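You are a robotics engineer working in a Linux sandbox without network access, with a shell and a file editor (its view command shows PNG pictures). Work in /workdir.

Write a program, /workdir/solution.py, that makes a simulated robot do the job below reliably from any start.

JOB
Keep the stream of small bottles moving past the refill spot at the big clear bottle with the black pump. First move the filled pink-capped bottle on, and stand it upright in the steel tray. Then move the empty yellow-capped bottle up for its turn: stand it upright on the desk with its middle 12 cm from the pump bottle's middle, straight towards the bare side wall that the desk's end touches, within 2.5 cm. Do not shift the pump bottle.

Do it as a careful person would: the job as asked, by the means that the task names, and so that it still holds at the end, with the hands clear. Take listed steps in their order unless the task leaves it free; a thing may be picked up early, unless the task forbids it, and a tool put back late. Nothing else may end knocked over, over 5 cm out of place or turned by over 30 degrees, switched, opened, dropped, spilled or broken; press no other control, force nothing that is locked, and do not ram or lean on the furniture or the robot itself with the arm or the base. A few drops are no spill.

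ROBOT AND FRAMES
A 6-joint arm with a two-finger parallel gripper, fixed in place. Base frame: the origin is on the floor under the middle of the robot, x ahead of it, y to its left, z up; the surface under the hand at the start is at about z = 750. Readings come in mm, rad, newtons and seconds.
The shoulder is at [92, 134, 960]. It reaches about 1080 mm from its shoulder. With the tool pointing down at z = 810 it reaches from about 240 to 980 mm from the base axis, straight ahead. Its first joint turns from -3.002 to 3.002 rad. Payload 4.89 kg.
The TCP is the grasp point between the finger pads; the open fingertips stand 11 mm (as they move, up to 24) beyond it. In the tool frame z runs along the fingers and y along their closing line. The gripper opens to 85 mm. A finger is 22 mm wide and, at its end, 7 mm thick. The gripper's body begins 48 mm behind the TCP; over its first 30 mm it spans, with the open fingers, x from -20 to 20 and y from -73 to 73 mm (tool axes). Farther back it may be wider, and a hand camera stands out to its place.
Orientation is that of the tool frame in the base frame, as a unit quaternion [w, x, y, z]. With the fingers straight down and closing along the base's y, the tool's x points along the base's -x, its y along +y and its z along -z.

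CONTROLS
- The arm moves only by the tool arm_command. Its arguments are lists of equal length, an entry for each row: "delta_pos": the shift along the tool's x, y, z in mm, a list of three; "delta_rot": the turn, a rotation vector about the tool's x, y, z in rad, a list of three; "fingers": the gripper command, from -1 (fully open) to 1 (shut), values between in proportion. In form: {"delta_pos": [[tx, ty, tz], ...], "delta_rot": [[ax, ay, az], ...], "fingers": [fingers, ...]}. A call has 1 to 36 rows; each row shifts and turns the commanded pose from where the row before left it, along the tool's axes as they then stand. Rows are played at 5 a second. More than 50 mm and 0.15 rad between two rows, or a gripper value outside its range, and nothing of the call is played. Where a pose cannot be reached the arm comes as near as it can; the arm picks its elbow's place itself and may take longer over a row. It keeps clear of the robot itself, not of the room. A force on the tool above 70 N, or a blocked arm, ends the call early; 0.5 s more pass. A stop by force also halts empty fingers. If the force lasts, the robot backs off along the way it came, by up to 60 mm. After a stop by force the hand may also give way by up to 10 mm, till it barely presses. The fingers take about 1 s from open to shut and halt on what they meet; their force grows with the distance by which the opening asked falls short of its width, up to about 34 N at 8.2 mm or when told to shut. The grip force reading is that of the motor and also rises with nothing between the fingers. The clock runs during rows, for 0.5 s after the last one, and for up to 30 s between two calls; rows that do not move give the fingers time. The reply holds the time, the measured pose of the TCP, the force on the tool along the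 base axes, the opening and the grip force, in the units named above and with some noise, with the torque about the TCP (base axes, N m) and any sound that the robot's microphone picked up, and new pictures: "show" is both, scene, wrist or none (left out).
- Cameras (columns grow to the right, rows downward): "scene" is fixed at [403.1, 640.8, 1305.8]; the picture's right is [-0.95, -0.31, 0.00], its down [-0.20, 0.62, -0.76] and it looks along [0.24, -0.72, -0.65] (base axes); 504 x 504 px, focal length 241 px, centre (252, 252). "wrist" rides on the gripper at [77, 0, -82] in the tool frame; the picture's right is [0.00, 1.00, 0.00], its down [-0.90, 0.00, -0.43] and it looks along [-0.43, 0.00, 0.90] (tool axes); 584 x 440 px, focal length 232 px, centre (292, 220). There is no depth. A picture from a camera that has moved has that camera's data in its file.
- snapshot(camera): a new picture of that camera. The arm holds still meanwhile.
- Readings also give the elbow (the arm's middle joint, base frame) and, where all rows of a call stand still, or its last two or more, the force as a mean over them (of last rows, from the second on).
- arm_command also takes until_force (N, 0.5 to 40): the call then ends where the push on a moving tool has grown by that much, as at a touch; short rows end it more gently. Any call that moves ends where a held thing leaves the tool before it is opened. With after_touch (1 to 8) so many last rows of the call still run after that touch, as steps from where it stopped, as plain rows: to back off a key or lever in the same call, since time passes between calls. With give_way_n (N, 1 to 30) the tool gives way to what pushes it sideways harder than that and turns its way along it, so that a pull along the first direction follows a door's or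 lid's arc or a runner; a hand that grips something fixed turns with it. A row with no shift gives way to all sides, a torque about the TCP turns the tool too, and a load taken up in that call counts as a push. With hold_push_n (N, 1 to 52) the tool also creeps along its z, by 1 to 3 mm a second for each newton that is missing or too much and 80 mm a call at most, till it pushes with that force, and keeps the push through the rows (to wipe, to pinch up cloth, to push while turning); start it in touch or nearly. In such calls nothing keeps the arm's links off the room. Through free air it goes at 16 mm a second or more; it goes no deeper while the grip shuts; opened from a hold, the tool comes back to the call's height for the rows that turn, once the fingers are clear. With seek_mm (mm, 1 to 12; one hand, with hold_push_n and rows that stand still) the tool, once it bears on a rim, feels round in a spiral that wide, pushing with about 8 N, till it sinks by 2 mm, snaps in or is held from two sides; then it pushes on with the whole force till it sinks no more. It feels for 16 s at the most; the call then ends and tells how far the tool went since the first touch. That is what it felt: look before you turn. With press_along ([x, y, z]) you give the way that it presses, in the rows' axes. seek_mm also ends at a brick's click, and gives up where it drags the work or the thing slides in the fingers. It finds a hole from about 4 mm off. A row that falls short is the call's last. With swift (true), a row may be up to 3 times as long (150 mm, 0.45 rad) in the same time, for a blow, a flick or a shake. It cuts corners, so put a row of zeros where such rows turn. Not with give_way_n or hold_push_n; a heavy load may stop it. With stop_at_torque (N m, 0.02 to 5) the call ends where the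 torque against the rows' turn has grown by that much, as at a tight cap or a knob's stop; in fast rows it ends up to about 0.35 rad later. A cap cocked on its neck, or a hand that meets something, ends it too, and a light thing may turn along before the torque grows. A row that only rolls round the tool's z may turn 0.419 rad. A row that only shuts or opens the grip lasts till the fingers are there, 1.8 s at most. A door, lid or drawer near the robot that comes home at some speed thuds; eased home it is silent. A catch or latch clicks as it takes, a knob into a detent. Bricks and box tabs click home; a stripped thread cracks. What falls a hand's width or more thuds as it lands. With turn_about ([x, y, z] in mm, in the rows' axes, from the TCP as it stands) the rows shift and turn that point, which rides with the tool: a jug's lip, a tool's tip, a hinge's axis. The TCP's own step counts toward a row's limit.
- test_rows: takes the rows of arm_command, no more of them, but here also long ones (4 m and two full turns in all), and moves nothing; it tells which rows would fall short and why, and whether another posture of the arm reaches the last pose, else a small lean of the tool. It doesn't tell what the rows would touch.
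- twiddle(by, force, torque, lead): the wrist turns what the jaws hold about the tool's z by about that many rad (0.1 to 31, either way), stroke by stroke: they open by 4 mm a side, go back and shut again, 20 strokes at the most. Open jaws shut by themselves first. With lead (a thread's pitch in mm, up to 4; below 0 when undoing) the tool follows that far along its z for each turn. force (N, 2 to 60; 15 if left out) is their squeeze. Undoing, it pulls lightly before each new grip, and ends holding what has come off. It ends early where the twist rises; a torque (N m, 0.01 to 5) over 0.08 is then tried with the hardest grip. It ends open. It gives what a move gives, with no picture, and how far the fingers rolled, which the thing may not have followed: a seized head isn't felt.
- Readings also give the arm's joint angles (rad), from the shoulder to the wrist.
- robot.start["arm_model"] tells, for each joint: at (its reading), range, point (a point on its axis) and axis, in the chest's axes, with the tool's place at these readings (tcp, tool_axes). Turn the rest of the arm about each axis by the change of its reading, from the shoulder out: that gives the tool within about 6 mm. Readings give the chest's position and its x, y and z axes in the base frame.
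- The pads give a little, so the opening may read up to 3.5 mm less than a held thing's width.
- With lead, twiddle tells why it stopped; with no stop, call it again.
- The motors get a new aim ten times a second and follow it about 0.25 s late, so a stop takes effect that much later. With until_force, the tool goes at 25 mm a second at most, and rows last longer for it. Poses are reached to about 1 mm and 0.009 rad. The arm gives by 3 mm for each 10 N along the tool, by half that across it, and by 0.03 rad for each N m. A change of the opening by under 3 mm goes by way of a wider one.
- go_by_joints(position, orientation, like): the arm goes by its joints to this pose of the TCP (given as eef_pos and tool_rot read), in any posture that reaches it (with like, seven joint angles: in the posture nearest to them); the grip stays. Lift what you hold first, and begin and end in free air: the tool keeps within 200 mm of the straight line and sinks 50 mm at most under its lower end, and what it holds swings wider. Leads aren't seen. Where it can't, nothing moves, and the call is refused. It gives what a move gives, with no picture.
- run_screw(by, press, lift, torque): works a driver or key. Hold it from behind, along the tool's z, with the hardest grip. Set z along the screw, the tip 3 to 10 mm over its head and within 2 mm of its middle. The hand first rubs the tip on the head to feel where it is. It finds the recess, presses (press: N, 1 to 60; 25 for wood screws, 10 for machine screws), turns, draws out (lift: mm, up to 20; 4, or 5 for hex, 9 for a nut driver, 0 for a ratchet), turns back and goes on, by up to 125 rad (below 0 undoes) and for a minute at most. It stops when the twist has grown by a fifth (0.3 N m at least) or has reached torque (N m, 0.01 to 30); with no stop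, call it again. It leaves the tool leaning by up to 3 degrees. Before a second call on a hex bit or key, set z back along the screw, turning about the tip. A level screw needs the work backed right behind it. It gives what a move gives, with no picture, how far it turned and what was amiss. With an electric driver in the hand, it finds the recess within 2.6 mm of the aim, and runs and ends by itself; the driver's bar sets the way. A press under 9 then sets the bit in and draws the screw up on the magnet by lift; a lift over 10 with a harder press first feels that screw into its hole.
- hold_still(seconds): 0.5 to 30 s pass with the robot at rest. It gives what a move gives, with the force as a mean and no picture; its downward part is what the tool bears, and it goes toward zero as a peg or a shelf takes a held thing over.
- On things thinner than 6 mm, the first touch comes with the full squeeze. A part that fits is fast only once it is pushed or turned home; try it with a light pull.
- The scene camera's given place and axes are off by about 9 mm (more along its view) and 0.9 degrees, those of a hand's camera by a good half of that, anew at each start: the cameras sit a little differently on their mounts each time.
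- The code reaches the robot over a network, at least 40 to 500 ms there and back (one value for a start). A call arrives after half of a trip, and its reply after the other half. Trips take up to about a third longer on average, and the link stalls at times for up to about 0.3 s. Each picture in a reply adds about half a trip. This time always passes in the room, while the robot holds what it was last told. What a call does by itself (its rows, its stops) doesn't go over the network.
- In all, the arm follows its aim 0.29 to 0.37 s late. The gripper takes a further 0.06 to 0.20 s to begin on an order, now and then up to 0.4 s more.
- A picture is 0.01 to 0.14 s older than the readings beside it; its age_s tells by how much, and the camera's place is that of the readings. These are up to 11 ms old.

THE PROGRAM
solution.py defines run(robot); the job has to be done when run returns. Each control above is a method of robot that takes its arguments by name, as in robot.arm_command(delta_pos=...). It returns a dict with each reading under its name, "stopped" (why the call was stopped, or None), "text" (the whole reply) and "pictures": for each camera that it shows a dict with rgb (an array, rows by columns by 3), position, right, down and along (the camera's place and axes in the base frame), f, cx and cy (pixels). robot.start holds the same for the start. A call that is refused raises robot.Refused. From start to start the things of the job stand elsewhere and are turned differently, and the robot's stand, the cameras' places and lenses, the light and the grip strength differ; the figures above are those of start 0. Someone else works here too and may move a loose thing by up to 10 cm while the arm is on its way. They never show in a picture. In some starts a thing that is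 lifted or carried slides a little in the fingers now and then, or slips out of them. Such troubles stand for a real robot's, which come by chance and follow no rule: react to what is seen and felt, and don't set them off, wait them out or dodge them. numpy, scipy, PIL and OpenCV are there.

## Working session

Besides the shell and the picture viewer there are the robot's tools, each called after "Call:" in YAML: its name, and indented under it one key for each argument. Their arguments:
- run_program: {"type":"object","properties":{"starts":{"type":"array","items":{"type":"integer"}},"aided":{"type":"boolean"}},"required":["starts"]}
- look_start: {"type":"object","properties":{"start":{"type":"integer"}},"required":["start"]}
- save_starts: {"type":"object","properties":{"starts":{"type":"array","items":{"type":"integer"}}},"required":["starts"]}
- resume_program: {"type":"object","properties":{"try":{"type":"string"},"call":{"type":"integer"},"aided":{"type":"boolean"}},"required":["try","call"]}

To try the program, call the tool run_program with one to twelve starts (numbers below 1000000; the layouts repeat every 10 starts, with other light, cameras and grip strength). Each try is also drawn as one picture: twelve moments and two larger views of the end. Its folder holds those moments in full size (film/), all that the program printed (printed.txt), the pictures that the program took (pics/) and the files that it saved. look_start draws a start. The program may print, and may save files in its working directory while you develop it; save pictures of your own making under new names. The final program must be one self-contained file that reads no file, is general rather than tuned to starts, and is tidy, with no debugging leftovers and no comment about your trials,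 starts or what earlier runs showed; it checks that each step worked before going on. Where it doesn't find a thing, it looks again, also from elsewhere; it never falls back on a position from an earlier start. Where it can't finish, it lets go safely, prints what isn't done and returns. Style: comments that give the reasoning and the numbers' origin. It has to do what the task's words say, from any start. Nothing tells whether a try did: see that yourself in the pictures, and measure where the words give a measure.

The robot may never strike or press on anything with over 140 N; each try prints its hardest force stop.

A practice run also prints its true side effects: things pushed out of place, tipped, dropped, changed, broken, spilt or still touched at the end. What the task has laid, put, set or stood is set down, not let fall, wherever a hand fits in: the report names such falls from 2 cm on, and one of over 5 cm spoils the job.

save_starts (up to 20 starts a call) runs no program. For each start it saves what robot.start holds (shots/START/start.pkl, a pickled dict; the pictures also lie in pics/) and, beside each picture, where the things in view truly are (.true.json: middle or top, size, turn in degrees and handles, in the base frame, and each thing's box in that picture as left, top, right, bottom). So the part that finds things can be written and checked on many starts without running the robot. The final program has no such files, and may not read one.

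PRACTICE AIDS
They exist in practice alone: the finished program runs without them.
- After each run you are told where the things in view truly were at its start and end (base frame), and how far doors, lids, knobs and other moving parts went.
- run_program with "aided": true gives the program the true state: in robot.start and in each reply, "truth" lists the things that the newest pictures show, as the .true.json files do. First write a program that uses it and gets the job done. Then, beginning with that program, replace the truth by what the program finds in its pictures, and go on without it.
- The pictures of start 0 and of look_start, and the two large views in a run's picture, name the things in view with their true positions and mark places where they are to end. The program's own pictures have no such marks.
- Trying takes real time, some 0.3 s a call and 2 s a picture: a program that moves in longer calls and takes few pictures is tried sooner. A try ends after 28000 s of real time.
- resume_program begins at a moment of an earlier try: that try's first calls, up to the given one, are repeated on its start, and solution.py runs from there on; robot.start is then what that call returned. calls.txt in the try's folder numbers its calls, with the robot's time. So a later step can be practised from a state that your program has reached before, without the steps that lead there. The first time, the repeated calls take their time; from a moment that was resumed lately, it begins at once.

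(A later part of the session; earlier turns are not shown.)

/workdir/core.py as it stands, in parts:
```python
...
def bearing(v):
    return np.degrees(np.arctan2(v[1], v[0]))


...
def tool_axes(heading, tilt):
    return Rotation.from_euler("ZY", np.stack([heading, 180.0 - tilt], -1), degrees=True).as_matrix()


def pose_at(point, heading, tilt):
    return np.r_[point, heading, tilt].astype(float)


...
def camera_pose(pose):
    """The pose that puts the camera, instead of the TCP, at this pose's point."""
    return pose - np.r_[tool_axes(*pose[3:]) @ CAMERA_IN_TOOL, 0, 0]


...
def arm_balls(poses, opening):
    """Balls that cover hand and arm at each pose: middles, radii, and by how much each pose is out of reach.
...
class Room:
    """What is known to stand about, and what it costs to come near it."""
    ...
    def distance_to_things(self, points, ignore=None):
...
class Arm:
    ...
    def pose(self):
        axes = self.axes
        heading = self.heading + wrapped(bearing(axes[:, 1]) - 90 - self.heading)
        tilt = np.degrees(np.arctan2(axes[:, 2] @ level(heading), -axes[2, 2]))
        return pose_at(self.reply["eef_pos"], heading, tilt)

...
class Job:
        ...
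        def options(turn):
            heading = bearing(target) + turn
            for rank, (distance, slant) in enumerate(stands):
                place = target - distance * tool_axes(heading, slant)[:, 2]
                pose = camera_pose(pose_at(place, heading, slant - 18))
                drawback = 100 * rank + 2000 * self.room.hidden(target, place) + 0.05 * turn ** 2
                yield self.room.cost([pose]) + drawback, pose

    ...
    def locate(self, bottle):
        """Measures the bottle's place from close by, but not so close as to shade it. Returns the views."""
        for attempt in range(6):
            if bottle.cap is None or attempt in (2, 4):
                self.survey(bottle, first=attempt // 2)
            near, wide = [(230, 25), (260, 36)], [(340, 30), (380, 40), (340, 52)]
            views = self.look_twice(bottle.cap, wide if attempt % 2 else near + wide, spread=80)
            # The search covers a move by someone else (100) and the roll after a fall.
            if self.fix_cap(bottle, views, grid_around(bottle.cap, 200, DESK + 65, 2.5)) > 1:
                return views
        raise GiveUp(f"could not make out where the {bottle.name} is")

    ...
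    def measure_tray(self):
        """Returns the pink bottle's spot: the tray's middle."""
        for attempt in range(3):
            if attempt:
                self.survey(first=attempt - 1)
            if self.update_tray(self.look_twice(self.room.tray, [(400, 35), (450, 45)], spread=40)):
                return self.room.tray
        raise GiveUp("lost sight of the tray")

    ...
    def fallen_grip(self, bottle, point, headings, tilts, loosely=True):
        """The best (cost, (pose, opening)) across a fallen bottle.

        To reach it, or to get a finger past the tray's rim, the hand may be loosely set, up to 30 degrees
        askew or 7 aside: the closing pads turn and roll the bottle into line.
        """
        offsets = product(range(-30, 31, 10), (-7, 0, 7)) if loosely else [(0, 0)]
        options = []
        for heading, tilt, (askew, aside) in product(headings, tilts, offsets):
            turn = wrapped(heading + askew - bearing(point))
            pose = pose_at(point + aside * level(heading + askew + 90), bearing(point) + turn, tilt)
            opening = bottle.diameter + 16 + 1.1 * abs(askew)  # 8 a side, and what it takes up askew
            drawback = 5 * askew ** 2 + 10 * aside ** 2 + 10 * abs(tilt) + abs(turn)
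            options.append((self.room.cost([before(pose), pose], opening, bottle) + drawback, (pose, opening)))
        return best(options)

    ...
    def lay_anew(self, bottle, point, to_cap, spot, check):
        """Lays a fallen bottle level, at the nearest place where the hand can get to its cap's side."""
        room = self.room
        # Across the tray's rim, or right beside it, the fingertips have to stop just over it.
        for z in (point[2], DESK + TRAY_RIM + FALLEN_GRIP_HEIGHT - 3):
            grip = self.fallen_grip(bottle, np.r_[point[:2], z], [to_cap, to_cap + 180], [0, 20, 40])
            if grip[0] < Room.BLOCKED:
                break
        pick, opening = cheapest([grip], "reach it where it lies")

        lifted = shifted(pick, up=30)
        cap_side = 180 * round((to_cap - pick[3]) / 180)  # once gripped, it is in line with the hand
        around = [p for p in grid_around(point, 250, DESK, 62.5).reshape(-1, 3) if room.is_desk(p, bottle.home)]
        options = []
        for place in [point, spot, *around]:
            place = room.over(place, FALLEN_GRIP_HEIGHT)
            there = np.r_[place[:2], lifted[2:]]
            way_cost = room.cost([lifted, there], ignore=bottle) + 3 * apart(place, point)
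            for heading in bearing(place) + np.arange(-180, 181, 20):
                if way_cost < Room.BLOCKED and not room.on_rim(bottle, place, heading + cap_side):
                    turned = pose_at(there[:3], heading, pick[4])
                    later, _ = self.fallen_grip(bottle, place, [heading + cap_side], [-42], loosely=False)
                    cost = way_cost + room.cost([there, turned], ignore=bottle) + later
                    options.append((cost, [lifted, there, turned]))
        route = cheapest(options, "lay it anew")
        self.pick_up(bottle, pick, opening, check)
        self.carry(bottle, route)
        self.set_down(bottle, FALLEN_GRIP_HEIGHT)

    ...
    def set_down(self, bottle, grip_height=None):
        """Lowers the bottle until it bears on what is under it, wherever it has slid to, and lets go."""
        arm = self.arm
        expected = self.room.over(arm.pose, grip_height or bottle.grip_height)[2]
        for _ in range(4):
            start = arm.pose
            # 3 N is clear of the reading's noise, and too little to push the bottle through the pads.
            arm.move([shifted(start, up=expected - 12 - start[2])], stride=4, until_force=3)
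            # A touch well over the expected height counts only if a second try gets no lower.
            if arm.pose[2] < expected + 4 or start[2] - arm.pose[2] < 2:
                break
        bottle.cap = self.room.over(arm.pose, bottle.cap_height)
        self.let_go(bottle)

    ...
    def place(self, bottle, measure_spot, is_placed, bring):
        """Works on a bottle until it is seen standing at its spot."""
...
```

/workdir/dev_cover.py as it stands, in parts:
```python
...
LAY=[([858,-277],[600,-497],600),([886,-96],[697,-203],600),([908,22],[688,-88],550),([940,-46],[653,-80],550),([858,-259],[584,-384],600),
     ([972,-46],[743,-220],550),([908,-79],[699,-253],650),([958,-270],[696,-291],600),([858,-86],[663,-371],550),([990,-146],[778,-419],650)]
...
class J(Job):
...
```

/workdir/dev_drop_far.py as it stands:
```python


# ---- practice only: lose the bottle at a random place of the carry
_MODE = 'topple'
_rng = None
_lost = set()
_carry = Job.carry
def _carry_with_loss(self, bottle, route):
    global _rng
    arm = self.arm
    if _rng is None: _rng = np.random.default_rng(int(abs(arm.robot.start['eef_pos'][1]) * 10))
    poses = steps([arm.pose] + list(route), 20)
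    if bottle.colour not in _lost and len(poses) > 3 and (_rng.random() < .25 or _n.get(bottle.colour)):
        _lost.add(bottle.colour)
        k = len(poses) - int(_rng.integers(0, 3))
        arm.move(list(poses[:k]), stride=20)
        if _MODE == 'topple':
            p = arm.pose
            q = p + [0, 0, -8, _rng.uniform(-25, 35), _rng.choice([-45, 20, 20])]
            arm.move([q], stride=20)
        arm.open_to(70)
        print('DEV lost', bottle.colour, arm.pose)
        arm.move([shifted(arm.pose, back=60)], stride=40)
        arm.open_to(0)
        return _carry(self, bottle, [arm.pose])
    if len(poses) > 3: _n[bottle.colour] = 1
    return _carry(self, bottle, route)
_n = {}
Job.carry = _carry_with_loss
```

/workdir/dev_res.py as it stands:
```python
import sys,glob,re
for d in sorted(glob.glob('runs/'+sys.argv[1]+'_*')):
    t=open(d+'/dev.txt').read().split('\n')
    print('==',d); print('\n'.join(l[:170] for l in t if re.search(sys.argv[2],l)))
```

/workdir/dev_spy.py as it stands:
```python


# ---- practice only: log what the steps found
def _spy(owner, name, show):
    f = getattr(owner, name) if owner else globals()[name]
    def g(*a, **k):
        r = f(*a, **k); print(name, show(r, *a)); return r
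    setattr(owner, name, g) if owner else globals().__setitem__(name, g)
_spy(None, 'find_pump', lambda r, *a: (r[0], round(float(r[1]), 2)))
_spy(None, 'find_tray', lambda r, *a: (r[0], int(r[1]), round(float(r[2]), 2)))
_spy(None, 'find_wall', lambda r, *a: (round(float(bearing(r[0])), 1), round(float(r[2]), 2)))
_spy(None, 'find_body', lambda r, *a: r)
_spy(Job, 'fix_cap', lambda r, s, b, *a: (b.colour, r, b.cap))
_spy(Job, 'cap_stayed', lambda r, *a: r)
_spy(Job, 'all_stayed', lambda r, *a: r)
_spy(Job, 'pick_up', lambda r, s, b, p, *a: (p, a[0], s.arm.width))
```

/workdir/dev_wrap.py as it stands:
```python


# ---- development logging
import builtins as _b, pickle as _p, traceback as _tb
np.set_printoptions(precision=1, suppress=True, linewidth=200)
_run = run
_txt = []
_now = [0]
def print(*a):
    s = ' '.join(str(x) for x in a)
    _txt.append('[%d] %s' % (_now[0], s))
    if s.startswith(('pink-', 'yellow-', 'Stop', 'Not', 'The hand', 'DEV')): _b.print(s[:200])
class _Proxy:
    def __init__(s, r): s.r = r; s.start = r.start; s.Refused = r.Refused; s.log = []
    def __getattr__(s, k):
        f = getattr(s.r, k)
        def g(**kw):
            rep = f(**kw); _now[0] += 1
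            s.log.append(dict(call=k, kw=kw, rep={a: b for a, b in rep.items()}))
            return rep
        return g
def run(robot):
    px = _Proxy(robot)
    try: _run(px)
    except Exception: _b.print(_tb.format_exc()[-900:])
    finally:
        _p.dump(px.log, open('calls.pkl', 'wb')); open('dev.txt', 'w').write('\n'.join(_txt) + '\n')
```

```bash
cd /workdir && python dev_res.py 015 'pick_up|find_body|capped|DEV' | cut -c1-120
```

```text
== runs/015_start72
[20] pick_up (array([749.1, 187.7, 797. ,  14.1,  40. ]), 66, 27.3)
[26] DEV lost pink [814.4 401.2 827.4  19.2  60.1]
[30] pink-capped bottle: it slipped out of the fingers
[53] pick_up (array([686.9, -87.3, 810. ,  -7.2,  40. ]), 73, 34.3)
[59] DEV lost yellow [873.7 -98.5 827.9  -6.1  60.1]
[63] yellow-capped bottle: it slipped out of the fingers
[72] find_body 174.0
[77] pick_up (array([ 818.8,  -88.2,  778. , -186. ,  -42. ]), 51.0, 33.9)
== runs/015_start75
[20] pick_up (array([813.2, 120.9, 797. ,   8.5,  40. ]), 66, 27.7)
[26] DEV lost pink [898.6 343.  827.6  13.3  60. ]
[30] pink-capped bottle: it slipped out of the fingers
[53] pick_up (array([ 742.6, -218.8,  810. ,  -16.4,   40. ]), 73, 34.1)
[59] DEV lost yellow [ 972.8 -165.3  826.3   58.8   60. ]
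[63] yellow-capped bottle: it slipped out of the fingers
[72] find_body -124.0
[77] pick_up (array([ 948.3, -193.6,  778. , -124. ,  -42. ]), 51.0, 34.8)
== runs/015_start77
[20] pick_up (array([ 799.7, -104.6,  797. ,   -7.5,   40. ]), 66, 28.2)
[24] DEV lost pink [791.9 106.8 825.   -4.1  60.2]
[28] pink-capped bottle: it slipped out of the fingers
[51] pick_up (array([ 695.6, -291.3,  810. ,  -22.7,   40. ]), 73, 34.7)
[57] DEV lost yellow [ 943.5 -389.8  828.6   -9.1   60.2]
[61] yellow-capped bottle: it slipped out of the fingers
[84] find_body 170.0
[89] pick_up (array([ 910. , -374.5,  778. , -190. ,  -42. ]), 51.0, 35.1)
== runs/015_start79
[20] pick_up (array([831.5,  19.3, 797. ,   1.3,  40. ]), 66, 28.1)
[24] DEV lost pink [826.5 178.1 826.4  20.5  -5. ]
[28] pink-capped bottle: it slipped out of the fingers
[37] find_body 12.0
[42] pick_up (array([852.7, 219.9, 781. ,  12. ,   0. ]), 44.0, 27.6)
[46] pink-capped bottle: had to be laid anew before it can be stood up
[55] find_body 132.0
[60] pick_up (array([916.6, 211.3, 781. , 132. , -42. ]), 44.0, 27.3)
[90] pick_up (array([ 776.5, -418.7,  810. ,  -28.3,   40. ]), 73, 34.8)
[96] DEV lost yellow [ 970.  -266.   827.2   32.3   59.9]
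[100] yellow-capped bottle: it slipped out of the fingers
[109] find_body -150.0
[114] pick_up (array([ 925., -289.,  778., -150.,  -42.]), 51.0, 34.8)
== runs/015_start80
[20] pick_up (array([ 699.5, -110.5,  797. ,   -9. ,   40. ]), 66, 27.5)
[26] DEV lost pink [804.  118.5 826.7  10.2  -5.3]
[30] pink-capped bottle: it slipped out of the fingers
[39] find_body 20.0
[44] pick_up (array([839.6, 138. , 781. ,  20. ,   0. ]), 44.0, 27.1)
[48] pink-capped bottle: had to be laid anew before it can be stood up
[57] find_body -70.0
[62] pick_up (array([836.9, 139.3, 781. , -70. , -42. ]), 44.0, 27.3)
[92] pick_up (array([ 600. , -496.1,  810. ,  -74.6,   40. ]), 73, 34.9)
[98] DEV lost yellow [ 818.4 -396.6  825.8   21.9   59.9]
[102] yellow-capped bottle: it slipped out of the fingers
[111] find_body -152.0
[116] pick_up (array([ 756.1, -373.1,  778. , -152. ,  -42. ]), 51.0, 34.0)
== runs/015_start83
[20] pick_up (array([781.1, 119.8, 797. ,   8.7,  40. ]), 66, 27.7)
[26] DEV lost pink [878.5 344.9 826.9  16.1  -5.2]
[30] pink-capped bottle: it slipped out of the fingers
[39] find_body 14.0
[44] pick_up (array([908. , 353.1, 781. ,  14. ,  20. ]), 44.0, 27.4)
[48] pink-capped bottle: had to be laid anew before it can be stood up
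[57] find_body -78.0
[62] pick_up (array([877.6, 348.4, 781. , -78. , -42. ]), 44.0, 27.6)
[92] pick_up (array([652.4, -79.6, 810. ,  -7. ,  40. ]), 73, 33.9)
[96] DEV lost yellow [ 787.4 -150.2  827.4   10.9   -4.7]
[100] yellow-capped bottle: it slipped out of the fingers
[109] find_body 10.0
[114] pick_up (array([ 826.5, -162.5,  778. ,   10. ,    0. ]), 51.0, 34.6)
[118] yellow-capped bottle: had to be laid anew before it can be stood up
[127] find_body -90.0
[132] pick_up (array([ 827. , -160.4,  778. ,  -90. ,  -42. ]), 51.0, 34.2)
```

```bash
cd /workdir && sed 's/_rng.choice(\[-45, 20, 20\])/-45/' dev_drop_far.py > dev_drop_far2.py && sed 's/5 \* askew \*\* 2/5 * (abs(askew) - 30) ** 2 * loosely/' core.py > /tmp/core_askew.py && cat /tmp/core_askew.py dev_drop_far2.py dev_spy.py dev_wrap.py > solution.py && python -c "import ast;ast.parse(open('solution.py').read())" && grep -c 'abs(askew) - 30' solution.py
```

```text
1
```

Call:
run_program:
  starts: [81,85,86,87,88,89]
  aided: true

```text
start 81: the program ran to its end; ended at 285 s after 158 calls; force stops 0; side effects: none; picture: runs/016_start81/film.png
truly, at the start (base frame, mm): pink-capped travel bottle middle [728.0, 70.0, 790.0], turned -90.0 degrees; steel tray top [828.0, 300.0, 753.0], turned -2.0 degrees; tall yellow-capped travel bottle middle [697.0, -203.0, 797.0], turned 21.0 degrees; desk top top [960.0, -20.0, 750.0], turned -90.0 degrees; lens solution bottle middle [886.0, -96.0, 856.0], turned -83.0 degrees
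truly, at the end (base frame, mm): pink-capped travel bottle middle [830.0, 300.0, 794.0], turned -66.0 degrees; steel tray top [828.0, 301.0, 753.0], turned -2.0 degrees; tall yellow-capped travel bottle middle [886.0, -215.0, 797.0], turned 72.0 degrees; desk top top [960.0, -20.0, 750.0], turned -90.0 degrees; lens solution bottle middle [886.0, -96.0, 856.0], turned -83.0 degrees
truly, parts that move: yellow flip lid turns from 0 (shut) to 150 (open) degrees: -0 at the start, -0 to -0 on the way, -0 at the end; pink flip lid turns from 0 (shut) to 150 (open) degrees: -0 at the start, -0 to -0 on the way, -0 at the end; pump head slides from 0 (shut) to 13 (open) mm: -0 at the start, -0 to -0 on the way, -0 at the end
DEV lost pink [828.8 296.8 827.7  47.8  -4.8]
pink-capped bottle: it slipped out of the fingers
pink-capped bottle: had to be laid anew before it can be stood up
DEV lost yellow [ 852.8 -215.3  827.3   -4.1   -5.2]
yellow-capped bottle: it slipped out of the fingers
yellow-capped bottle: had to be laid anew before it can be stood up

start 85: the program ran to its end; ended at 393 s after 200 calls; force stops 0; side effects: none; picture: runs/016_start85/film.png
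truly, at the start (base frame, mm): pink-capped travel bottle middle [814.0, 120.0, 790.0], turned -90.0 degrees; steel tray top [914.0, 350.0, 753.0], turned -2.0 degrees; tall yellow-capped travel bottle middle [743.0, -220.0, 797.0], turned 61.0 degrees; desk top top [910.0, 30.0, 750.0], turned -90.0 degrees; lens solution bottle middle [972.0, -46.0, 856.0], turned -83.0 degrees; pink flip lid middle [814.0, 120.0, 837.0], turned to -0.0 degrees (shut 0.0, open 150.0); bottle cap middle [814.0, 120.0, 824.0], turned -90.0 degrees; yellow flip lid middle [743.0, -220.0, 850.0], turned to -0.0 degrees (shut 0.0, open 150.0); bottle cap middle [743.0, -220.0, 837.0], turned 61.0 degrees
truly, at the end (base frame, mm): pink-capped travel bottle middle [910.0, 347.0, 794.0], turned -155.0 degrees; steel tray top [914.0, 350.0, 753.0], turned -2.0 degrees; tall yellow-capped travel bottle middle [974.0, -164.0, 797.0], turned -165.0 degrees; desk top top [910.0, 30.0, 750.0], turned -90.0 degrees; lens solution bottle middle [972.0, -46.0, 856.0], turned -83.0 degrees
truly, parts that move: pink flip lid turns from 0 (shut) to 150 (open) degrees: -0 at the start, -0 to -0 on the way, -0 at the end; yellow flip lid turns from 0 (shut) to 150 (open) degrees: -0 at the start, -0 to -0 on the way, -0 at the end; pump head slides from 0 (shut) to 13 (open) mm: -0 at the start, -0 to -0 on the way, -0 at the end; top desk drawer slides from 0 (shut) to 390 (open) mm: 0 at the start, 0 to 0 on the way, 0 at the end
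DEV lost pink [809.5 311.  827.3  13.1  -4.9]
pink-capped bottle: it slipped out of the fingers
pink-capped bottle: it slipped out of the fingers
pink-capped bottle: had to be laid anew before it can be stood up
DEV lost yellow [ 972.3 -165.2  827.9   18.9    1.9]
yellow-capped bottle: it slipped out of the fingers
yellow-capped bottle: it is not where it was
yellow-capped bottle: had to be laid anew before it can be stood up

start 86: the program ran to its end; ended at 304 s after 176 calls; force stops 0; side effects: none; picture: runs/016_start86/film.png
truly, at the start (base frame, mm): pink-capped travel bottle middle [750.0, 87.0, 790.0], turned -90.0 degrees; steel tray top [850.0, 317.0, 753.0], turned -2.0 degrees; tall yellow-capped travel bottle middle [699.0, -253.0, 797.0], turned 162.0 degrees; desk top top [910.0, -70.0, 750.0], turned -90.0 degrees; lens solution bottle middle [908.0, -79.0, 856.0], turned -83.0 degrees; yellow flip lid middle [699.0, -253.0, 850.0], turned to -0.0 degrees (shut 0.0, open 150.0); bottle cap middle [699.0, -253.0, 837.0], turned 162.0 degrees
truly, at the end (base frame, mm): pink-capped travel bottle middle [848.0, 316.0, 794.0], turned -89.0 degrees; steel tray top [850.0, 317.0, 753.0], turned -2.0 degrees; tall yellow-capped travel bottle middle [907.0, -200.0, 797.0], turned -168.0 degrees; desk top top [910.0, -70.0, 750.0], turned -90.0 degrees; lens solution bottle middle [908.0, -79.0, 856.0], turned -83.0 degrees
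truly, parts that move: yellow flip lid turns from 0 (shut) to 150 (open) degrees: -0 at the start, -0 to -0 on the way, -0 at the end; pink flip lid turns from 0 (shut) to 150 (open) degrees: -0 at the start, -0 to -0 on the way, -0 at the end; pump head slides from 0 (shut) to 13 (open) mm: -0 at the start, -0 to -0 on the way, -0 at the end; middle desk drawer slides from 0 (shut) to 390 (open) mm: 0 at the start, 0 to 0 on the way, 0 at the end
DEV lost pink [847.7 314.5 827.1  49.5  -5.3]
pink-capped bottle: it slipped out of the fingers
pink-capped bottle: had to be laid anew before it can be stood up
pink-capped bottle: it slipped out of the fingers
DEV lost yellow [ 908.3 -199.8  828.3   42.3   -4.7]
yellow-capped bottle: it slipped out of the fingers
yellow-capped bottle: had to be laid anew before it can be stood up

start 87: the program ran to its end; ended at 319 s after 186 calls; force stops 0; side effects: travel yellow tipped; picture: runs/016_start87/film.png
truly, at the start (base frame, mm): pink-capped travel bottle middle [800.0, -104.0, 790.0], turned -90.0 degrees; steel tray top [900.0, 126.0, 753.0], turned -2.0 degrees; tall yellow-capped travel bottle middle [696.0, -291.0, 797.0], turned 42.0 degrees; desk top top [960.0, -20.0, 750.0], turned -90.0 degrees; lens solution bottle middle [958.0, -270.0, 856.0], turned -83.0 degrees; yellow flip lid middle [696.0, -291.0, 850.0], turned to -0.0 degrees (shut 0.0, open 150.0); bottle cap middle [696.0, -291.0, 837.0], turned 42.0 degrees; pink flip lid middle [800.0, -104.0, 837.0], turned to -0.0 degrees (shut 0.0, open 150.0)
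truly, at the end (base frame, mm): pink-capped travel bottle middle [903.0, 124.0, 794.0], turned 27.0 degrees; steel tray top [900.0, 126.0, 753.0], turned -2.0 degrees; tall yellow-capped travel bottle middle [1001.0, -386.0, 768.0], turned 97.0 degrees; desk top top [960.0, -20.0, 750.0], turned -90.0 degrees; lens solution bottle middle [958.0, -270.0, 856.0], turned -83.0 degrees
truly, parts that move: yellow flip lid turns from 0 (shut) to 150 (open) degrees: -0 at the start, -0 to -0 on the way, -0 at the end; pink flip lid turns from 0 (shut) to 150 (open) degrees: -0 at the start, -0 to -0 on the way, -0 at the end; pump head slides from 0 (shut) to 13 (open) mm: -0 at the start, -0 to -0 on the way, -0 at the end
DEV lost pink [903.3 125.7 827.9 -12.6  -4.7]
pink-capped bottle: it slipped out of the fingers
pink-capped bottle: had to be laid anew before it can be stood up
pink-capped bottle: had to be laid anew before it can be stood up
DEV lost yellow [ 941.5 -390.9  831.6   10.1   12.8]
yellow-capped bottle: it slipped out of the fingers
yellow-capped bottle: no clear way to lay it anew
yellow-capped bottle: no clear way to look closely
yellow-capped bottle: no clear way to look closely
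yellow-capped bottle: no clear way to look closely
yellow-capped bottle: no clear way to look closely
yellow-capped bottle: no clear way to look closely
yellow-capped bottle: no clear way to look closely
yellow-capped bottle: no clear way to look closely
Stopped: the yellow-capped bottle is not seen in place after 8 tries.
Not done: placing the yellow-capped bottle

start 88: the program ran to its end; ended at 268 s after 158 calls; force stops 0; side effects: none; picture: runs/016_start88/film.png
truly, at the start (base frame, mm): pink-capped travel bottle middle [700.0, 80.0, 790.0], turned -90.0 degrees; steel tray top [800.0, 310.0, 753.0], turned -2.0 degrees; tall yellow-capped travel bottle middle [663.0, -371.0, 797.0], turned 3.0 degrees; desk top top [860.0, 30.0, 750.0], turned -90.0 degrees; lens solution bottle middle [858.0, -86.0, 856.0], turned -83.0 degrees; yellow flip lid middle [663.0, -371.0, 850.0], turned to -0.0 degrees (shut 0.0, open 150.0); bottle cap middle [663.0, -371.0, 837.0], turned 3.0 degrees
truly, at the end (base frame, mm): pink-capped travel bottle middle [798.0, 308.0, 794.0], turned -36.0 degrees; steel tray top [800.0, 310.0, 753.0], turned -2.0 degrees; tall yellow-capped travel bottle middle [858.0, -206.0, 797.0], turned 42.0 degrees; desk top top [860.0, 30.0, 750.0], turned -90.0 degrees; lens solution bottle middle [858.0, -86.0, 856.0], turned -83.0 degrees; pump head middle [858.0, -84.0, 998.0], slid to -0.0 (shut 0.0, open 13.0)
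truly, parts that move: yellow flip lid turns from 0 (shut) to 150 (open) degrees: -0 at the start, -0 to -0 on the way, -0 at the end; pump head slides from 0 (shut) to 13 (open) mm: -0 at the start, -0 to -0 on the way, -0 at the end; pink flip lid turns from 0 (shut) to 150 (open) degrees: -0 at the start, -0 to -0 on the way, -0 at the end
DEV lost pink [770.2 293.  826.7   2.3  -4.9]
pink-capped bottle: it slipped out of the fingers
pink-capped bottle: had to be laid anew before it can be stood up
DEV lost yellow [ 823.3 -206.7  827.5   19.5   -5.1]
yellow-capped bottle: it slipped out of the fingers
yellow-capped bottle: had to be laid anew before it can be stood up

start 89: the program ran to its end; ended at 323 s after 171 calls; force stops 0; side effects: none; picture: runs/016_start89/film.png
truly, at the start (base frame, mm): pink-capped travel bottle middle [832.0, 20.0, 790.0], turned -90.0 degrees; steel tray top [932.0, 250.0, 753.0], turned -2.0 degrees; tall yellow-capped travel bottle middle [778.0, -419.0, 797.0], turned -121.0 degrees; desk top top [960.0, -70.0, 750.0], turned -90.0 degrees; lens solution bottle middle [990.0, -146.0, 856.0], turned -83.0 degrees
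truly, at the end (base frame, mm): pink-capped travel bottle middle [930.0, 237.0, 794.0], turned -1.0 degrees; steel tray top [933.0, 245.0, 753.0], turned 0.0 degrees; tall yellow-capped travel bottle middle [989.0, -266.0, 797.0], turned -111.0 degrees; desk top top [960.0, -70.0, 750.0], turned -90.0 degrees; lens solution bottle middle [990.0, -146.0, 856.0], turned -83.0 degrees
truly, parts that move: pink flip lid turns from 0 (shut) to 150 (open) degrees: -0 at the start, -0 to -0 on the way, -0 at the end; pump head slides from 0 (shut) to 13 (open) mm: -0 at the start, -0 to -0 on the way, -0 at the end; yellow flip lid turns from 0 (shut) to 150 (open) degrees: -0 at the start, -0 to -0 on the way, -0 at the end
DEV lost pink [824.8 194.5 826.7  44.4  -4.9]
pink-capped bottle: it slipped out of the fingers
pink-capped bottle: had to be laid anew before it can be stood up
DEV lost yellow [ 868.2 -266.1  826.5  -29.5   -4.8]
yellow-capped bottle: it slipped out of the fingers
yellow-capped bottle: it slipped out of the fingers
yellow-capped bottle: had to be laid anew before it can be stood up
```

```bash
cd /workdir && python dev_res.py 016 'pick_up|find_body|capped|DEV' | cut -c1-110 | sed -n '12,45p;60,100p'; python - <<'EOF'
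import sys; sys.argv=['x','core','0']
exec(open('dev_cover.py').read())
j=J(*LAY[7]); b=j.yellow; b.cap=np.array([1043,-381,768.]); j.pink.cap=np.r_[j.room.tray[:2],829.]
for st in [(260,36),(380,40),(340,52),(420,55)]:
    out=[]
    for turn in range(-40,61,10):
        h=bearing(b.cap)+turn; place=b.cap-st[0]*tool_axes(h,st[1])[:,2]; pose=camera_pose(pose_at(place,h,st[1]-18))
        m,r,ex=arm_balls(pose[None],85); g=(j.room.distance_to_things(m)-r)[0]
        out.append('%d:g%d/b%d/e%d'%(turn,g.min(),g.argmin(),ex[0]))
    print(st,*out)
EOF
grep find_wall runs/016_start87/dev.txt; grep fix_cap runs/016_start87/dev.txt | tail -3
```

```text
[103] yellow-capped bottle: it slipped out of the fingers
[112] find_body -4.0
[117] pick_up (array([ 904.5, -222.7,  778. ,   26. ,   40. ]), 84.0, 36.3)
[121] yellow-capped bottle: had to be laid anew before it can be stood up
[130] find_body -88.0
[135] pick_up (array([ 778.8, -217.2,  778. , -118. ,  -42. ]), 84.0, 34.2)
== runs/016_start85
[20] pick_up (array([813. , 120.1, 797. ,   8.4,  40. ]), 66, 27.9)
[24] DEV lost pink [809.5 311.  827.3  13.1  -4.9]
[28] pink-capped bottle: it slipped out of the fingers
[37] find_body 0.0
[42] pick_up (array([850.7, 306.2, 793. ,  30. ,   0. ]), 77.0, 23.8)
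[44] pink-capped bottle: it slipped out of the fingers
[53] find_body 16.0
[58] pick_up (array([847. , 318.1, 781. ,  46. ,  20. ]), 77.0, 27.5)
[62] pink-capped bottle: had to be laid anew before it can be stood up
[71] find_body -64.0
[76] pick_up (array([842.9, 322.4, 781. , -94. , -42. ]), 77.0, 27.5)
[107] pick_up (array([ 742.2, -219.8,  810. ,  -16.5,   40. ]), 73, 33.9)
[113] DEV lost yellow [ 972.3 -165.2  827.9   18.9    1.9]
[117] yellow-capped bottle: it slipped out of the fingers
[126] find_body 26.0
[128] yellow-capped bottle: it is not where it was
[155] find_body 24.0
[159] pick_up (array([1004.3, -180.9,  778. ,   54. ,   40. ]), 84.0, 33.5)
[163] yellow-capped bottle: had to be laid anew before it can be stood up
[172] find_body -70.0
[177] pick_up (array([ 813.6, -114. ,  778. , -100. ,  -42. ]), 84.0, 34.1)
== runs/016_start86
[20] pick_up (array([749. ,  86.9, 797. ,   6.6,  40. ]), 66, 28.0)
[26] DEV lost pink [847.7 314.5 827.1  49.5  -5.3]
[30] pink-capped bottle: it slipped out of the fingers
[39] find_body 48.0
[44] pick_up (array([871.7, 341.7, 781. ,  78. ,   0. ]), 77.0, 27.4)
== runs/016_start87
[20] pick_up (array([ 800.3, -103.1,  797. ,   -7.3,   40. ]), 66, 28.0)
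[26] DEV lost pink [903.3 125.7 827.9 -12.6  -4.7]
[30] pink-capped bottle: it slipped out of the fingers
[39] find_body -18.0
[44] pick_up (array([940.7, 109.3, 781. ,  12. ,   0. ]), 77.0, 27.9)
[48] pink-capped bottle: had to be laid anew before it can be stood up
[57] find_body 104.0
[62] pick_up (array([941.7, 101.4, 781. , -46. ,   0. ]), 77.0, 27.2)
[66] pink-capped bottle: had to be laid anew before it can be stood up
[75] find_body -94.0
[80] pick_up (array([ 942. ,  110.1,  781. , -124. ,  -42. ]), 77.0, 27.6)
[111] pick_up (array([ 696.5, -290.2,  810. ,  -22.6,   40. ]), 73, 34.6)
[117] DEV lost yellow [ 941.5 -390.9  831.6   10.1   12.8]
[121] yellow-capped bottle: it slipped out of the fingers
[150] find_body 10.0
[150] yellow-capped bottle: no clear way to lay it anew
[155] yellow-capped bottle: no clear way to look closely
[160] yellow-capped bottle: no clear way to look closely
[165] yellow-capped bottle: no clear way to look closely
[170] yellow-capped bottle: no clear way to look closely
[175] yellow-capped bottle: no clear way to look closely
[180] yellow-capped bottle: no clear way to look closely
[185] yellow-capped bottle: no clear way to look closely
[185] Stopped: the yellow-capped bottle is not seen in place after 8 tries.
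[185] Not done: placing the yellow-capped bottle
== runs/016_start88
[20] pick_up (array([699.6,  80.1, 797. ,   6.5,  40. ]), 66, 28.1)
[26] DEV lost pink [770.2 293.  826.7   2.3  -4.9]
[30] pink-capped bottle: it slipped out of the fingers
[39] find_body 2.0
[44] pick_up (array([804.5, 290.5, 781. ,  32. ,   0. ]), 77.0, 27.3)
[48] pink-capped bottle: had to be laid anew before it can be stood up
[57] find_body 102.0
[62] pick_up (array([804.7, 284.5, 781. , 132. , -42. ]), 77.0, 27.5)
[93] pick_up (array([ 662. , -370.9,  810. ,  -29.3,   40. ]), 73, 34.8)
[99] DEV lost yellow [ 823.3 -206.7  827.5   19.5   -5.1]
[103] yellow-capped bottle: it slipped out of the fingers
[112] find_body 22.0
[117] pick_up (array([ 874.9, -182.4,  778. ,   52. ,   40. ]), 84.0, 33.9)
[121] yellow-capped bottle: had to be laid anew before it can be stood up
(260, 36) -40:g-43/b12/e59 -30:g-52/b12/e46 -20:g-32/b12/e36 -10:g-13/b8/e30 0:g-15/b7/e28 10:g-14/b7/e31 20:g-6/b7/e37 30:g5/b7/e48 40:g13/b15/e63 50:g-4/b15/e80 60:g-21/b15/e100
(380, 40) -40:g-27/b0/e9 -30:g-15/b4/e0 -20:g-39/b4/e0 -10:g-43/b4/e0 0:g-20/b4/e0 10:g3/b4/e0 20:g28/b4/e0 30:g26/b15/e0 40:g-7/b15/e16 50:g-40/b15/e50 60:g-71/b15/e88
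(340, 52) -40:g-23/b0/e0 -30:g-13/b4/e0 -20:g-32/b4/e0 -10:g-30/b4/e0 0:g-10/b4/e0 10:g13/b4/e0 20:g38/b4/e0 30:g21/b15/e0 40:g-20/b15/e0 50:g-61/b15/e2 60:g-100/b15/e51
(420, 55) -40:g38/b0/e0 -30:g41/b4/e0 -20:g37/b4/e0 -10:g43/b4/e0 0:g58/b4/e0 10:g78/b4/e0 20:g74/b15/e0 30:g20/b15/e0 40:g-33/b15/e0 50:g-87/b15/e0 60:g-140/b15/e44
[7] find_wall (-90.0, 0.69)
[140] find_wall (-90.5, 0.68)
[146] find_wall (-90.0, 0.86)
[146] fix_cap ('pink', 1, array([905.6, 128.8, 826. ]))
[146] fix_cap ('yellow', 1, array([ 982.4, -336.1,  839. ]))
[150] fix_cap ('yellow', 2, array([1051.3, -376.5,  766.3]))
```

```bash
cd /workdir && for s in 86 89; do grep -E 'pick_up|capped|DEV' runs/016_start$s/dev.txt | cut -c1-100; done; python - <<'EOF'
import pickle,re,numpy as np
for d in ('016_start86','016_start89'):
    L=pickle.load(open('/workdir/runs/'+d+'/calls.pkl','rb'))
    for i,e in enumerate(L,1):
        r=e['rep']
        if r.get('stopped') and 'force on the tool changed' not in r['stopped']:
            print(d,i,len(e['kw']['fingers']),r['eef_pos'],r['width'],r['stopped'][:200], '| sound' , r.get('sound'))
            p=L[i-2]['rep']; print('   before',p['eef_pos'],p['width'],p['gripper_force'])
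EOF
```

```text
[20] pick_up (array([749. ,  86.9, 797. ,   6.6,  40. ]), 66, 28.0)
[26] DEV lost pink [847.7 314.5 827.1  49.5  -5.3]
[30] pink-capped bottle: it slipped out of the fingers
[44] pick_up (array([871.7, 341.7, 781. ,  78. ,   0. ]), 77.0, 27.4)
[49] pink-capped bottle: had to be laid anew before it can be stood up
[63] pick_up (array([869. , 340.4, 781. , 142. , -42. ]), 66.0, 28.1)
[65] pink-capped bottle: it slipped out of the fingers
[79] pick_up (array([867.8, 319. , 781. , 106. , -42. ]), 77.0, 27.1)
[110] pick_up (array([ 698.1, -252.8,  810. ,  -19.9,   40. ]), 73, 34.7)
[116] DEV lost yellow [ 908.3 -199.8  828.3   42.3   -4.7]
[120] yellow-capped bottle: it slipped out of the fingers
[134] pick_up (array([ 920.2, -165.3,  778. ,   72. ,   20. ]), 84.0, 34.0)
[139] yellow-capped bottle: had to be laid anew before it can be stood up
[153] pick_up (array([ 791.1, -221.9,  778. , -108. ,  -42. ]), 84.0, 33.9)
[20] pick_up (array([832. ,  19.2, 797. ,   1.3,  40. ]), 66, 28.0)
[24] DEV lost pink [824.8 194.5 826.7  44.4  -4.9]
[28] pink-capped bottle: it slipped out of the fingers
[42] pick_up (array([860.1, 211.3, 781. ,  64. ,   0. ]), 77.0, 27.4)
[47] pink-capped bottle: had to be laid anew before it can be stood up
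[61] pick_up (array([ 929.6,  247.3,  781. , -112. ,  -42. ]), 77.0, 27.4)
[92] pick_up (array([ 777.2, -419.2,  810. ,  -28.3,   40. ]), 73, 34.8)
[96] DEV lost yellow [ 868.2 -266.1  826.5  -29.5   -4.8]
[100] yellow-capped bottle: it slipped out of the fingers
[114] pick_up (array([ 922.7, -283.8,  778. ,    2. ,   20. ]), 84.0, 35.0)
[116] yellow-capped bottle: it slipped out of the fingers
[130] pick_up (array([ 853.9, -286.2,  778. ,  -16. ,    0. ]), 84.0, 35.0)
[134] yellow-capped bottle: had to be laid anew before it can be stood up
[148] pick_up (array([ 854.4, -278.4,  778. , -144. ,  -42. ]), 84.0, 34.1)
016_start86 64 24 [870.6, 338.3, 816.8] 0.0 stopped in row 8: the held thing left the tool; the commanded pose is now the measured one | sound None
   before [868.4, 339.3, 780.5] 28.1 21.0
016_start89 116 6 [861.1, -284.6, 823.0] 0.0 stopped in row 3: the held thing left the tool; the commanded pose is now the measured one | sound None
   before [861.4, -284.6, 810.6] 0.0 27.3
```

```bash
cd /workdir && python - <<'EOF'
s=open('core.py').read()
def rep(a,b):
    global s
    assert s.count(a)==1,(s.count(a),a)
    s=s.replace(a,b)
rep('''[(340, 30), (380, 40), (340, 52)]''','''[(340, 30), (380, 40), (420, 55)]''')
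rep('''                    cost = way_cost + room.cost([there, turned], ignore=bottle) + later
                    options.append((cost, [lifted, there, turned]))
''','''                    # If no place will do, it at least comes nearer, where the hand can turn more freely.
                    later = min(later, Room.BLOCKED / 2 + 10 * np.hypot(*place[:2]))
                    cost = way_cost + room.cost([there, turned], ignore=bottle) + later
                    options.append((cost, [lifted, there, turned]))
''')
open('core.py','w').write(s)
t=open('dev_cover.py').read().replace('(340,52)','(420,55)').replace('range(3):','range(4):')
open('dev_cover.py','w').write(t)
EOF
(python dev_cover.py core 300 v > /tmp/c1.txt & python dev_plan.py 3 70 > /tmp/p0.txt; wait); cat /tmp/c1.txt; cut -c1-96,165-260 /tmp/p0.txt | grep -v ' 835\. '
```

```text
6 yellow [ 958. -114.  768.] 60 r 964 rel 67 pump 61 tray -346 no clear way to reach it where it lies
1 yellow [ 822. -101.  768.] 108 r 828 rel 115 pump 64 tray -316 no clear way to reach it where it lies
9 yellow [1045. -207.  768.] 32 r 1065 rel 43 pump 82 tray -372 no clear way to reach it where it lies
7 yellow [ 883. -273.  768.] 98 r 924 rel 115 pump 75 tray -314 no clear way to reach it where it lies
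8 yellow [ 784. -101.  768.] 131 r 791 rel 138 pump 75 tray -326 no clear way to reach it where it lies
4 yellow [ 790. -314.  768.] 147 r 850 rel 169 pump 87 tray -366 no clear way to reach it where it lies
('pink', 'ok0') 67
('pink', 'ok1') 81
('yellow', 'no clear way to reach it where it lies') 6
('yellow', 'ok0') 76
('yellow', 'ok1') 69
('yellow', 'ok2') 1
[ 984. -303.] [ 714. -407.] 504 r goal 1071 tray 930 gap 36 [ 661. -398.  995.  -10.   18.] ex 0es')", 'yellow-capped bottle: no clear way to move it']
[1044. -287.] [ 767. -329.] 538 r goal 1120 tray 992 gap 54 [ 841. -115.  891.   -8.   40.] ex 0es')", 'yellow-capped bottle: no clear way to move it']
[1060. -280.] [ 840. -504.] 555 r goal 1133 tray 1009 gap 30 [ 611. -459. 1061.  -11.   37.] ex ies')", 'yellow-capped bottle: no clear way to move it']
[ 802. -313.] [ 828. -459.] 538 r goal 912 tray 749 gap 11 [ 828. -459.  810.  -19.   40.] ex 0 
[ 989. -339.] [ 770. -412.] 543 r goal 1090 tray 933 gap 38 [ 760. -413.  975.    2.    7.] ex 0es')", 'yellow-capped bottle: no clear way to move it']
bad 9
```

```bash
cd /workdir && sed -n '/# -* choosing grips/,/# -* handling/p' core.py; awk 'length>120' core.py | wc -l; python -m pyflakes core.py 2>&1 | head
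```

```text
    # ------------------------------------------------------------ choosing grips

    def upright_grip(self, bottle, place, tilt):
        """The best (cost, pose) for a bottle standing at a place: facing away from the robot if there is room."""
        point = self.room.over(place, bottle.grip_height)
        poses = {turn: pose_at(point, bearing(point) + turn, tilt) for turn in range(-80, 81, 5)}
        return best((self.room.cost([before(pose), pose], bottle.opening, bottle) + 0.1 * turn ** 2, pose)
                    for turn, pose in poses.items())

    def fallen_grip(self, bottle, point, headings, tilts, loosely=True):
        """The best (cost, (pose, opening)) across a fallen bottle.

        To reach it, or to get a finger past the tray's rim, the hand may be loosely set, up to 30 degrees
        askew or 7 aside: the closing pads turn and roll the bottle into line.
        """
        offsets = product(range(-30, 31, 10), (-7, 0, 7)) if loosely else [(0, 0)]
        options = []
        for heading, tilt, (askew, aside) in product(headings, tilts, offsets):
            turn = wrapped(heading + askew - bearing(point))
            pose = pose_at(point + aside * level(heading + askew + 90), bearing(point) + turn, tilt)
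            opening = bottle.diameter + 16 + 1.1 * abs(askew)  # 8 a side, and what it takes up askew
            drawback = 5 * askew ** 2 + 10 * aside ** 2 + 10 * abs(tilt) + abs(turn)
            options.append((self.room.cost([before(pose), pose], opening, bottle) + drawback, (pose, opening)))
        return best(options)

    def take_standing(self, bottle, spot, check):
        """Picks the bottle up. Returns the pose at which to put it on the spot.

        Both poses share a tilt, so the bottle stays upright. About 40 degrees gives the reach that the far
        part of the desk needs, and keeps the hand's body back from wall and pump bottle.
        """
        options = []
        for tilt in (40, 33, 48):
            (pick_cost, pick), (put_cost, put) = (self.upright_grip(bottle, p, tilt) for p in (bottle.cap, spot))
            options.append((pick_cost + put_cost + 100 * abs(tilt - 40), (pick, put)))
        pick, put = cheapest(options, "move it")
        self.pick_up(bottle, pick, bottle.opening, check)
        self.carry(bottle, [shifted(pick, up=bottle.lift)])
        return put

    def take_fallen(self, bottle, views, spot, check):
        """Picks a fallen bottle up and turns it upright. Returns the pose at which to put it on the spot.

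        Gripped from the cap's side at a tilt of -42, a quarter turn stands it up at a tilt of 48, the most
        at which the camera stays well off the desk.
        """
        room = self.room
        to_cap = find_body(views, bottle)
        point = room.over(bottle.cap - (bottle.cap_height - bottle.grip_height) * level(to_cap), FALLEN_GRIP_HEIGHT)
        cost, (pick, opening) = self.fallen_grip(bottle, point, [to_cap], [-42])
        if cost >= Room.BLOCKED or room.on_rim(bottle, point, to_cap):
            self.lay_anew(bottle, point, to_cap, spot, check)
            raise Retry("had to be laid anew before it can be stood up")

        # The hand rises as the foot swings down. Half way it points straight down, and then reaches less
        # far, so it may come nearer meanwhile; that also takes it away from the pump bottle.
        lifted = shifted(pick, up=30)
        high = room.over(point, bottle.grip_height + bottle.lift)
        options = []
        for reach, turn in product((np.inf, 800, 720), range(-80, 81, 20)):
            nearer = min(1, reach / np.hypot(*point[:2]))
            end = pose_at(high * [nearer, nearer, 1], bearing(point) + turn, 48)
            cost = room.cost([lifted, end], bottle.diameter, bottle, held=True)
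            options.append((cost + 0.1 * turn ** 2 + 3 * apart(end, point), end))
        upright = cheapest(options, "stand it up")
        put = cheapest([self.upright_grip(bottle, spot, 48)], "move it")
        self.pick_up(bottle, pick, opening, check)
        self.carry(bottle, [lifted, upright])
        # The bottle's axis, which lay under the TCP, now stands that far ahead of it.
        return shifted(put, short=FALLEN_GRIP_HEIGHT - bottle.diameter / 2)

    def lay_anew(self, bottle, point, to_cap, spot, check):
        """Lays a fallen bottle level, at the nearest place where the hand can get to its cap's side."""
        room = self.room
        # Across the tray's rim, or right beside it, the fingertips have to stop just over it.
        for z in (point[2], DESK + TRAY_RIM + FALLEN_GRIP_HEIGHT - 3):
            grip = self.fallen_grip(bottle, np.r_[point[:2], z], [to_cap, to_cap + 180], [0, 20, 40])
            if grip[0] < Room.BLOCKED:
                break
        pick, opening = cheapest([grip], "reach it where it lies")

        lifted = shifted(pick, up=30)
        cap_side = 180 * round((to_cap - pick[3]) / 180)  # once gripped, it is in line with the hand
        around = [p for p in grid_around(point, 250, DESK, 62.5).reshape(-1, 3) if room.is_desk(p, bottle.home)]
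        options = []
        for place in [point, spot, *around]:
            place = room.over(place, FALLEN_GRIP_HEIGHT)
            there = np.r_[place[:2], lifted[2:]]
            way_cost = room.cost([lifted, there], ignore=bottle) + 3 * apart(place, point)
            for heading in bearing(place) + np.arange(-180, 181, 20):
                if way_cost < Room.BLOCKED and not room.on_rim(bottle, place, heading + cap_side):
                    turned = pose_at(there[:3], heading, pick[4])
                    later, _ = self.fallen_grip(bottle, place, [heading + cap_side], [-42], loosely=False)
                    # If no place will do, it at least comes nearer, where the hand can turn more freely.
                    later = min(later, Room.BLOCKED / 2 + 10 * np.hypot(*place[:2]))
                    cost = way_cost + room.cost([there, turned], ignore=bottle) + later
                    options.append((cost, [lifted, there, turned]))
        route = cheapest(options, "lay it anew")
        self.pick_up(bottle, pick, opening, check)
        self.carry(bottle, route)
        self.set_down(bottle, FALLEN_GRIP_HEIGHT)

    # ------------------------------------------------------------ handling
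0
python3.13: No module named pyflakes
```

```bash
cd /workdir && cat core.py dev_drop_far2.py dev_spy.py dev_wrap.py > solution.py && python -c "import ast;ast.parse(open('solution.py').read())"
```

```text
(no output)
```

Call:
run_program:
  starts: [87,90,97,99]
  aided: true

```text
start 87: the program ran to its end; ended at 413 s after 233 calls; force stops 0; side effects: none; picture: runs/017_start87/film.png
truly, at the start (base frame, mm): pink-capped travel bottle middle [800.0, -104.0, 790.0], turned -90.0 degrees; steel tray top [900.0, 126.0, 753.0], turned -2.0 degrees; tall yellow-capped travel bottle middle [696.0, -291.0, 797.0], turned 42.0 degrees; desk top top [960.0, -20.0, 750.0], turned -90.0 degrees; lens solution bottle middle [958.0, -270.0, 856.0], turned -83.0 degrees; yellow flip lid middle [696.0, -291.0, 850.0], turned to -0.0 degrees (shut 0.0, open 150.0); bottle cap middle [696.0, -291.0, 837.0], turned 42.0 degrees; pink flip lid middle [800.0, -104.0, 837.0], turned to -0.0 degrees (shut 0.0, open 150.0)
truly, at the end (base frame, mm): pink-capped travel bottle middle [904.0, 127.0, 794.0], turned -22.0 degrees; steel tray top [900.0, 126.0, 753.0], turned -2.0 degrees; tall yellow-capped travel bottle middle [957.0, -389.0, 797.0], turned 138.0 degrees; desk top top [960.0, -20.0, 750.0], turned -90.0 degrees; lens solution bottle middle [958.0, -270.0, 856.0], turned -83.0 degrees
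truly, parts that move: yellow flip lid turns from 0 (shut) to 150 (open) degrees: -0 at the start, -0 to -0 on the way, -0 at the end; pink flip lid turns from 0 (shut) to 150 (open) degrees: -0 at the start, -0 to -0 on the way, -0 at the end; pump head slides from 0 (shut) to 13 (open) mm: -0 at the start, -0 to -0 on the way, -0 at the end
DEV lost pink [903.  125.8 827.5 -12.5  -4.7]
pink-capped bottle: it slipped out of the fingers
pink-capped bottle: had to be laid anew before it can be stood up
pink-capped bottle: it slipped out of the fingers
DEV lost yellow [ 937.3 -388.1  828.7   10.3   10.9]
yellow-capped bottle: it slipped out of the fingers
yellow-capped bottle: it is not where it was
yellow-capped bottle: it is not where it was
yellow-capped bottle: it is not where it was
yellow-capped bottle: it is not where it was
yellow-capped bottle: had to be laid anew before it can be stood up

start 90: the program ran to its end; ended at 400 s after 211 calls; force stops 0; side effects: none; picture: runs/017_start90/film.png
truly, at the start (base frame, mm): pink-capped travel bottle middle [700.0, -111.0, 790.0], turned -90.0 degrees; steel tray top [800.0, 119.0, 753.0], turned -2.0 degrees; tall yellow-capped travel bottle middle [600.0, -497.0, 797.0], turned -79.0 degrees; desk top top [860.0, -20.0, 750.0], turned -90.0 degrees; lens solution bottle middle [858.0, -277.0, 856.0], turned -83.0 degrees
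truly, at the end (base frame, mm): pink-capped travel bottle middle [806.0, 109.0, 794.0], turned 28.0 degrees; steel tray top [800.0, 119.0, 753.0], turned -2.0 degrees; tall yellow-capped travel bottle middle [842.0, -399.0, 797.0], turned 0.0 degrees; desk top top [860.0, -20.0, 750.0], turned -90.0 degrees; lens solution bottle middle [849.0, -278.0, 856.0], turned -98.0 degrees; pump head middle [849.0, -275.0, 998.0], slid to -0.0 (shut 0.0, open 13.0); screw pump middle [849.0, -278.0, 865.0], turned -98.0 degrees
truly, parts that move: pink flip lid turns from 0 (shut) to 150 (open) degrees: -0 at the start, -0 to -0 on the way, -0 at the end; pump head slides from 0 (shut) to 13 (open) mm: -0 at the start, -0 to -0 on the way, -0 at the end; yellow flip lid turns from 0 (shut) to 150 (open) degrees: -0 at the start, -0 to -0 on the way, -0 at the end
DEV lost pink [805.  117.3 826.2  24.6  -5.1]
pink-capped bottle: it slipped out of the fingers
pink-capped bottle: had to be laid anew before it can be stood up
pink-capped bottle: it slipped out of the fingers
pink-capped bottle: it slipped out of the fingers
DEV lost yellow [ 858.8 -394.9  827.1   -5.3   -5.2]
yellow-capped bottle: it slipped out of the fingers
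yellow-capped bottle: had to be laid anew before it can be stood up

start 97: the program ran to its end; ended at 327 s after 170 calls; force stops 0; side effects: none; picture: runs/017_start97/film.png
truly, at the start (base frame, mm): pink-capped travel bottle middle [800.0, -104.0, 790.0], turned -90.0 degrees; steel tray top [900.0, 126.0, 753.0], turned -2.0 degrees; tall yellow-capped travel bottle middle [696.0, -291.0, 797.0], turned 42.0 degrees; desk top top [960.0, -20.0, 750.0], turned -90.0 degrees; lens solution bottle middle [958.0, -270.0, 856.0], turned -83.0 degrees; pink flip lid middle [800.0, -104.0, 837.0], turned to -0.0 degrees (shut 0.0, open 150.0); steel tray middle [900.0, 126.0, 759.0], turned 0.0 degrees
truly, at the end (base frame, mm): pink-capped travel bottle middle [898.0, 121.0, 794.0], turned 58.0 degrees; steel tray top [900.0, 126.0, 753.0], turned -2.0 degrees; tall yellow-capped travel bottle middle [957.0, -391.0, 797.0], turned 111.0 degrees; desk top top [960.0, -20.0, 750.0], turned -90.0 degrees; lens solution bottle middle [958.0, -270.0, 856.0], turned -83.0 degrees
truly, parts that move: pink flip lid turns from 0 (shut) to 150 (open) degrees: -0 at the start, -0 to -0 on the way, -0 at the end; yellow flip lid turns from 0 (shut) to 150 (open) degrees: -0 at the start, -0 to -0 on the way, -0 at the end; pump head slides from 0 (shut) to 13 (open) mm: -0 at the start, -0 to -0 on the way, -0 at the end
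DEV lost pink [790.7 107.1 825.8  27.5  -4.7]
pink-capped bottle: it slipped out of the fingers
pink-capped bottle: had to be laid anew before it can be stood up
DEV lost yellow [ 921.5 -389.4  829.2  -10.5    6.3]
yellow-capped bottle: it slipped out of the fingers
yellow-capped bottle: it is not where it was
yellow-capped bottle: had to be laid anew before it can be stood up

start 99: the program ran to its end; ended at 267 s after 156 calls; force stops 0; side effects: none; picture: runs/017_start99/film.png
truly, at the start (base frame, mm): pink-capped travel bottle middle [832.0, 20.0, 790.0], turned -90.0 degrees; steel tray top [932.0, 250.0, 753.0], turned -2.0 degrees; tall yellow-capped travel bottle middle [778.0, -419.0, 797.0], turned -121.0 degrees; desk top top [960.0, -70.0, 750.0], turned -90.0 degrees; lens solution bottle middle [990.0, -146.0, 856.0], turned -83.0 degrees; pink flip lid middle [832.0, 20.0, 837.0], turned to -0.0 degrees (shut 0.0, open 150.0); bottle cap middle [832.0, 20.0, 824.0], turned -90.0 degrees; pump head middle [990.0, -144.0, 998.0], slid to -0.0 (shut 0.0, open 13.0)
truly, at the end (base frame, mm): pink-capped travel bottle middle [931.0, 247.0, 794.0], turned -39.0 degrees; steel tray top [932.0, 250.0, 753.0], turned -2.0 degrees; tall yellow-capped travel bottle middle [993.0, -265.0, 797.0], turned -68.0 degrees; desk top top [960.0, -70.0, 750.0], turned -90.0 degrees; lens solution bottle middle [990.0, -146.0, 856.0], turned -83.0 degrees
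truly, parts that move: pink flip lid turns from 0 (shut) to 150 (open) degrees: -0 at the start, -0 to -0 on the way, -0 at the end; pump head slides from 0 (shut) to 13 (open) mm: -0 at the start, -0 to -0 on the way, -0 at the end; top desk drawer slides from 0 (shut) to 390 (open) mm: 0 at the start, 0 to 0 on the way, 0 at the end; yellow flip lid turns from 0 (shut) to 150 (open) degrees: -0 at the start, -0 to -0 on the way, -0 at the end
DEV lost pink [935.7 252.7 827.5  24.4  -1.5]
pink-capped bottle: it slipped out of the fingers
pink-capped bottle: had to be laid anew before it can be stood up
DEV lost yellow [ 947.3 -265.9  828.9   18.4    1.8]
yellow-capped bottle: it slipped out of the fingers
yellow-capped bottle: had to be laid anew before it can be stood up
```

```bash
cd /workdir && cat core.py dev_drop_rim.py dev_spy.py dev_wrap.py > solution.py && python -c "import ast;ast.parse(open('solution.py').read())"
```

```text
(no output)
```

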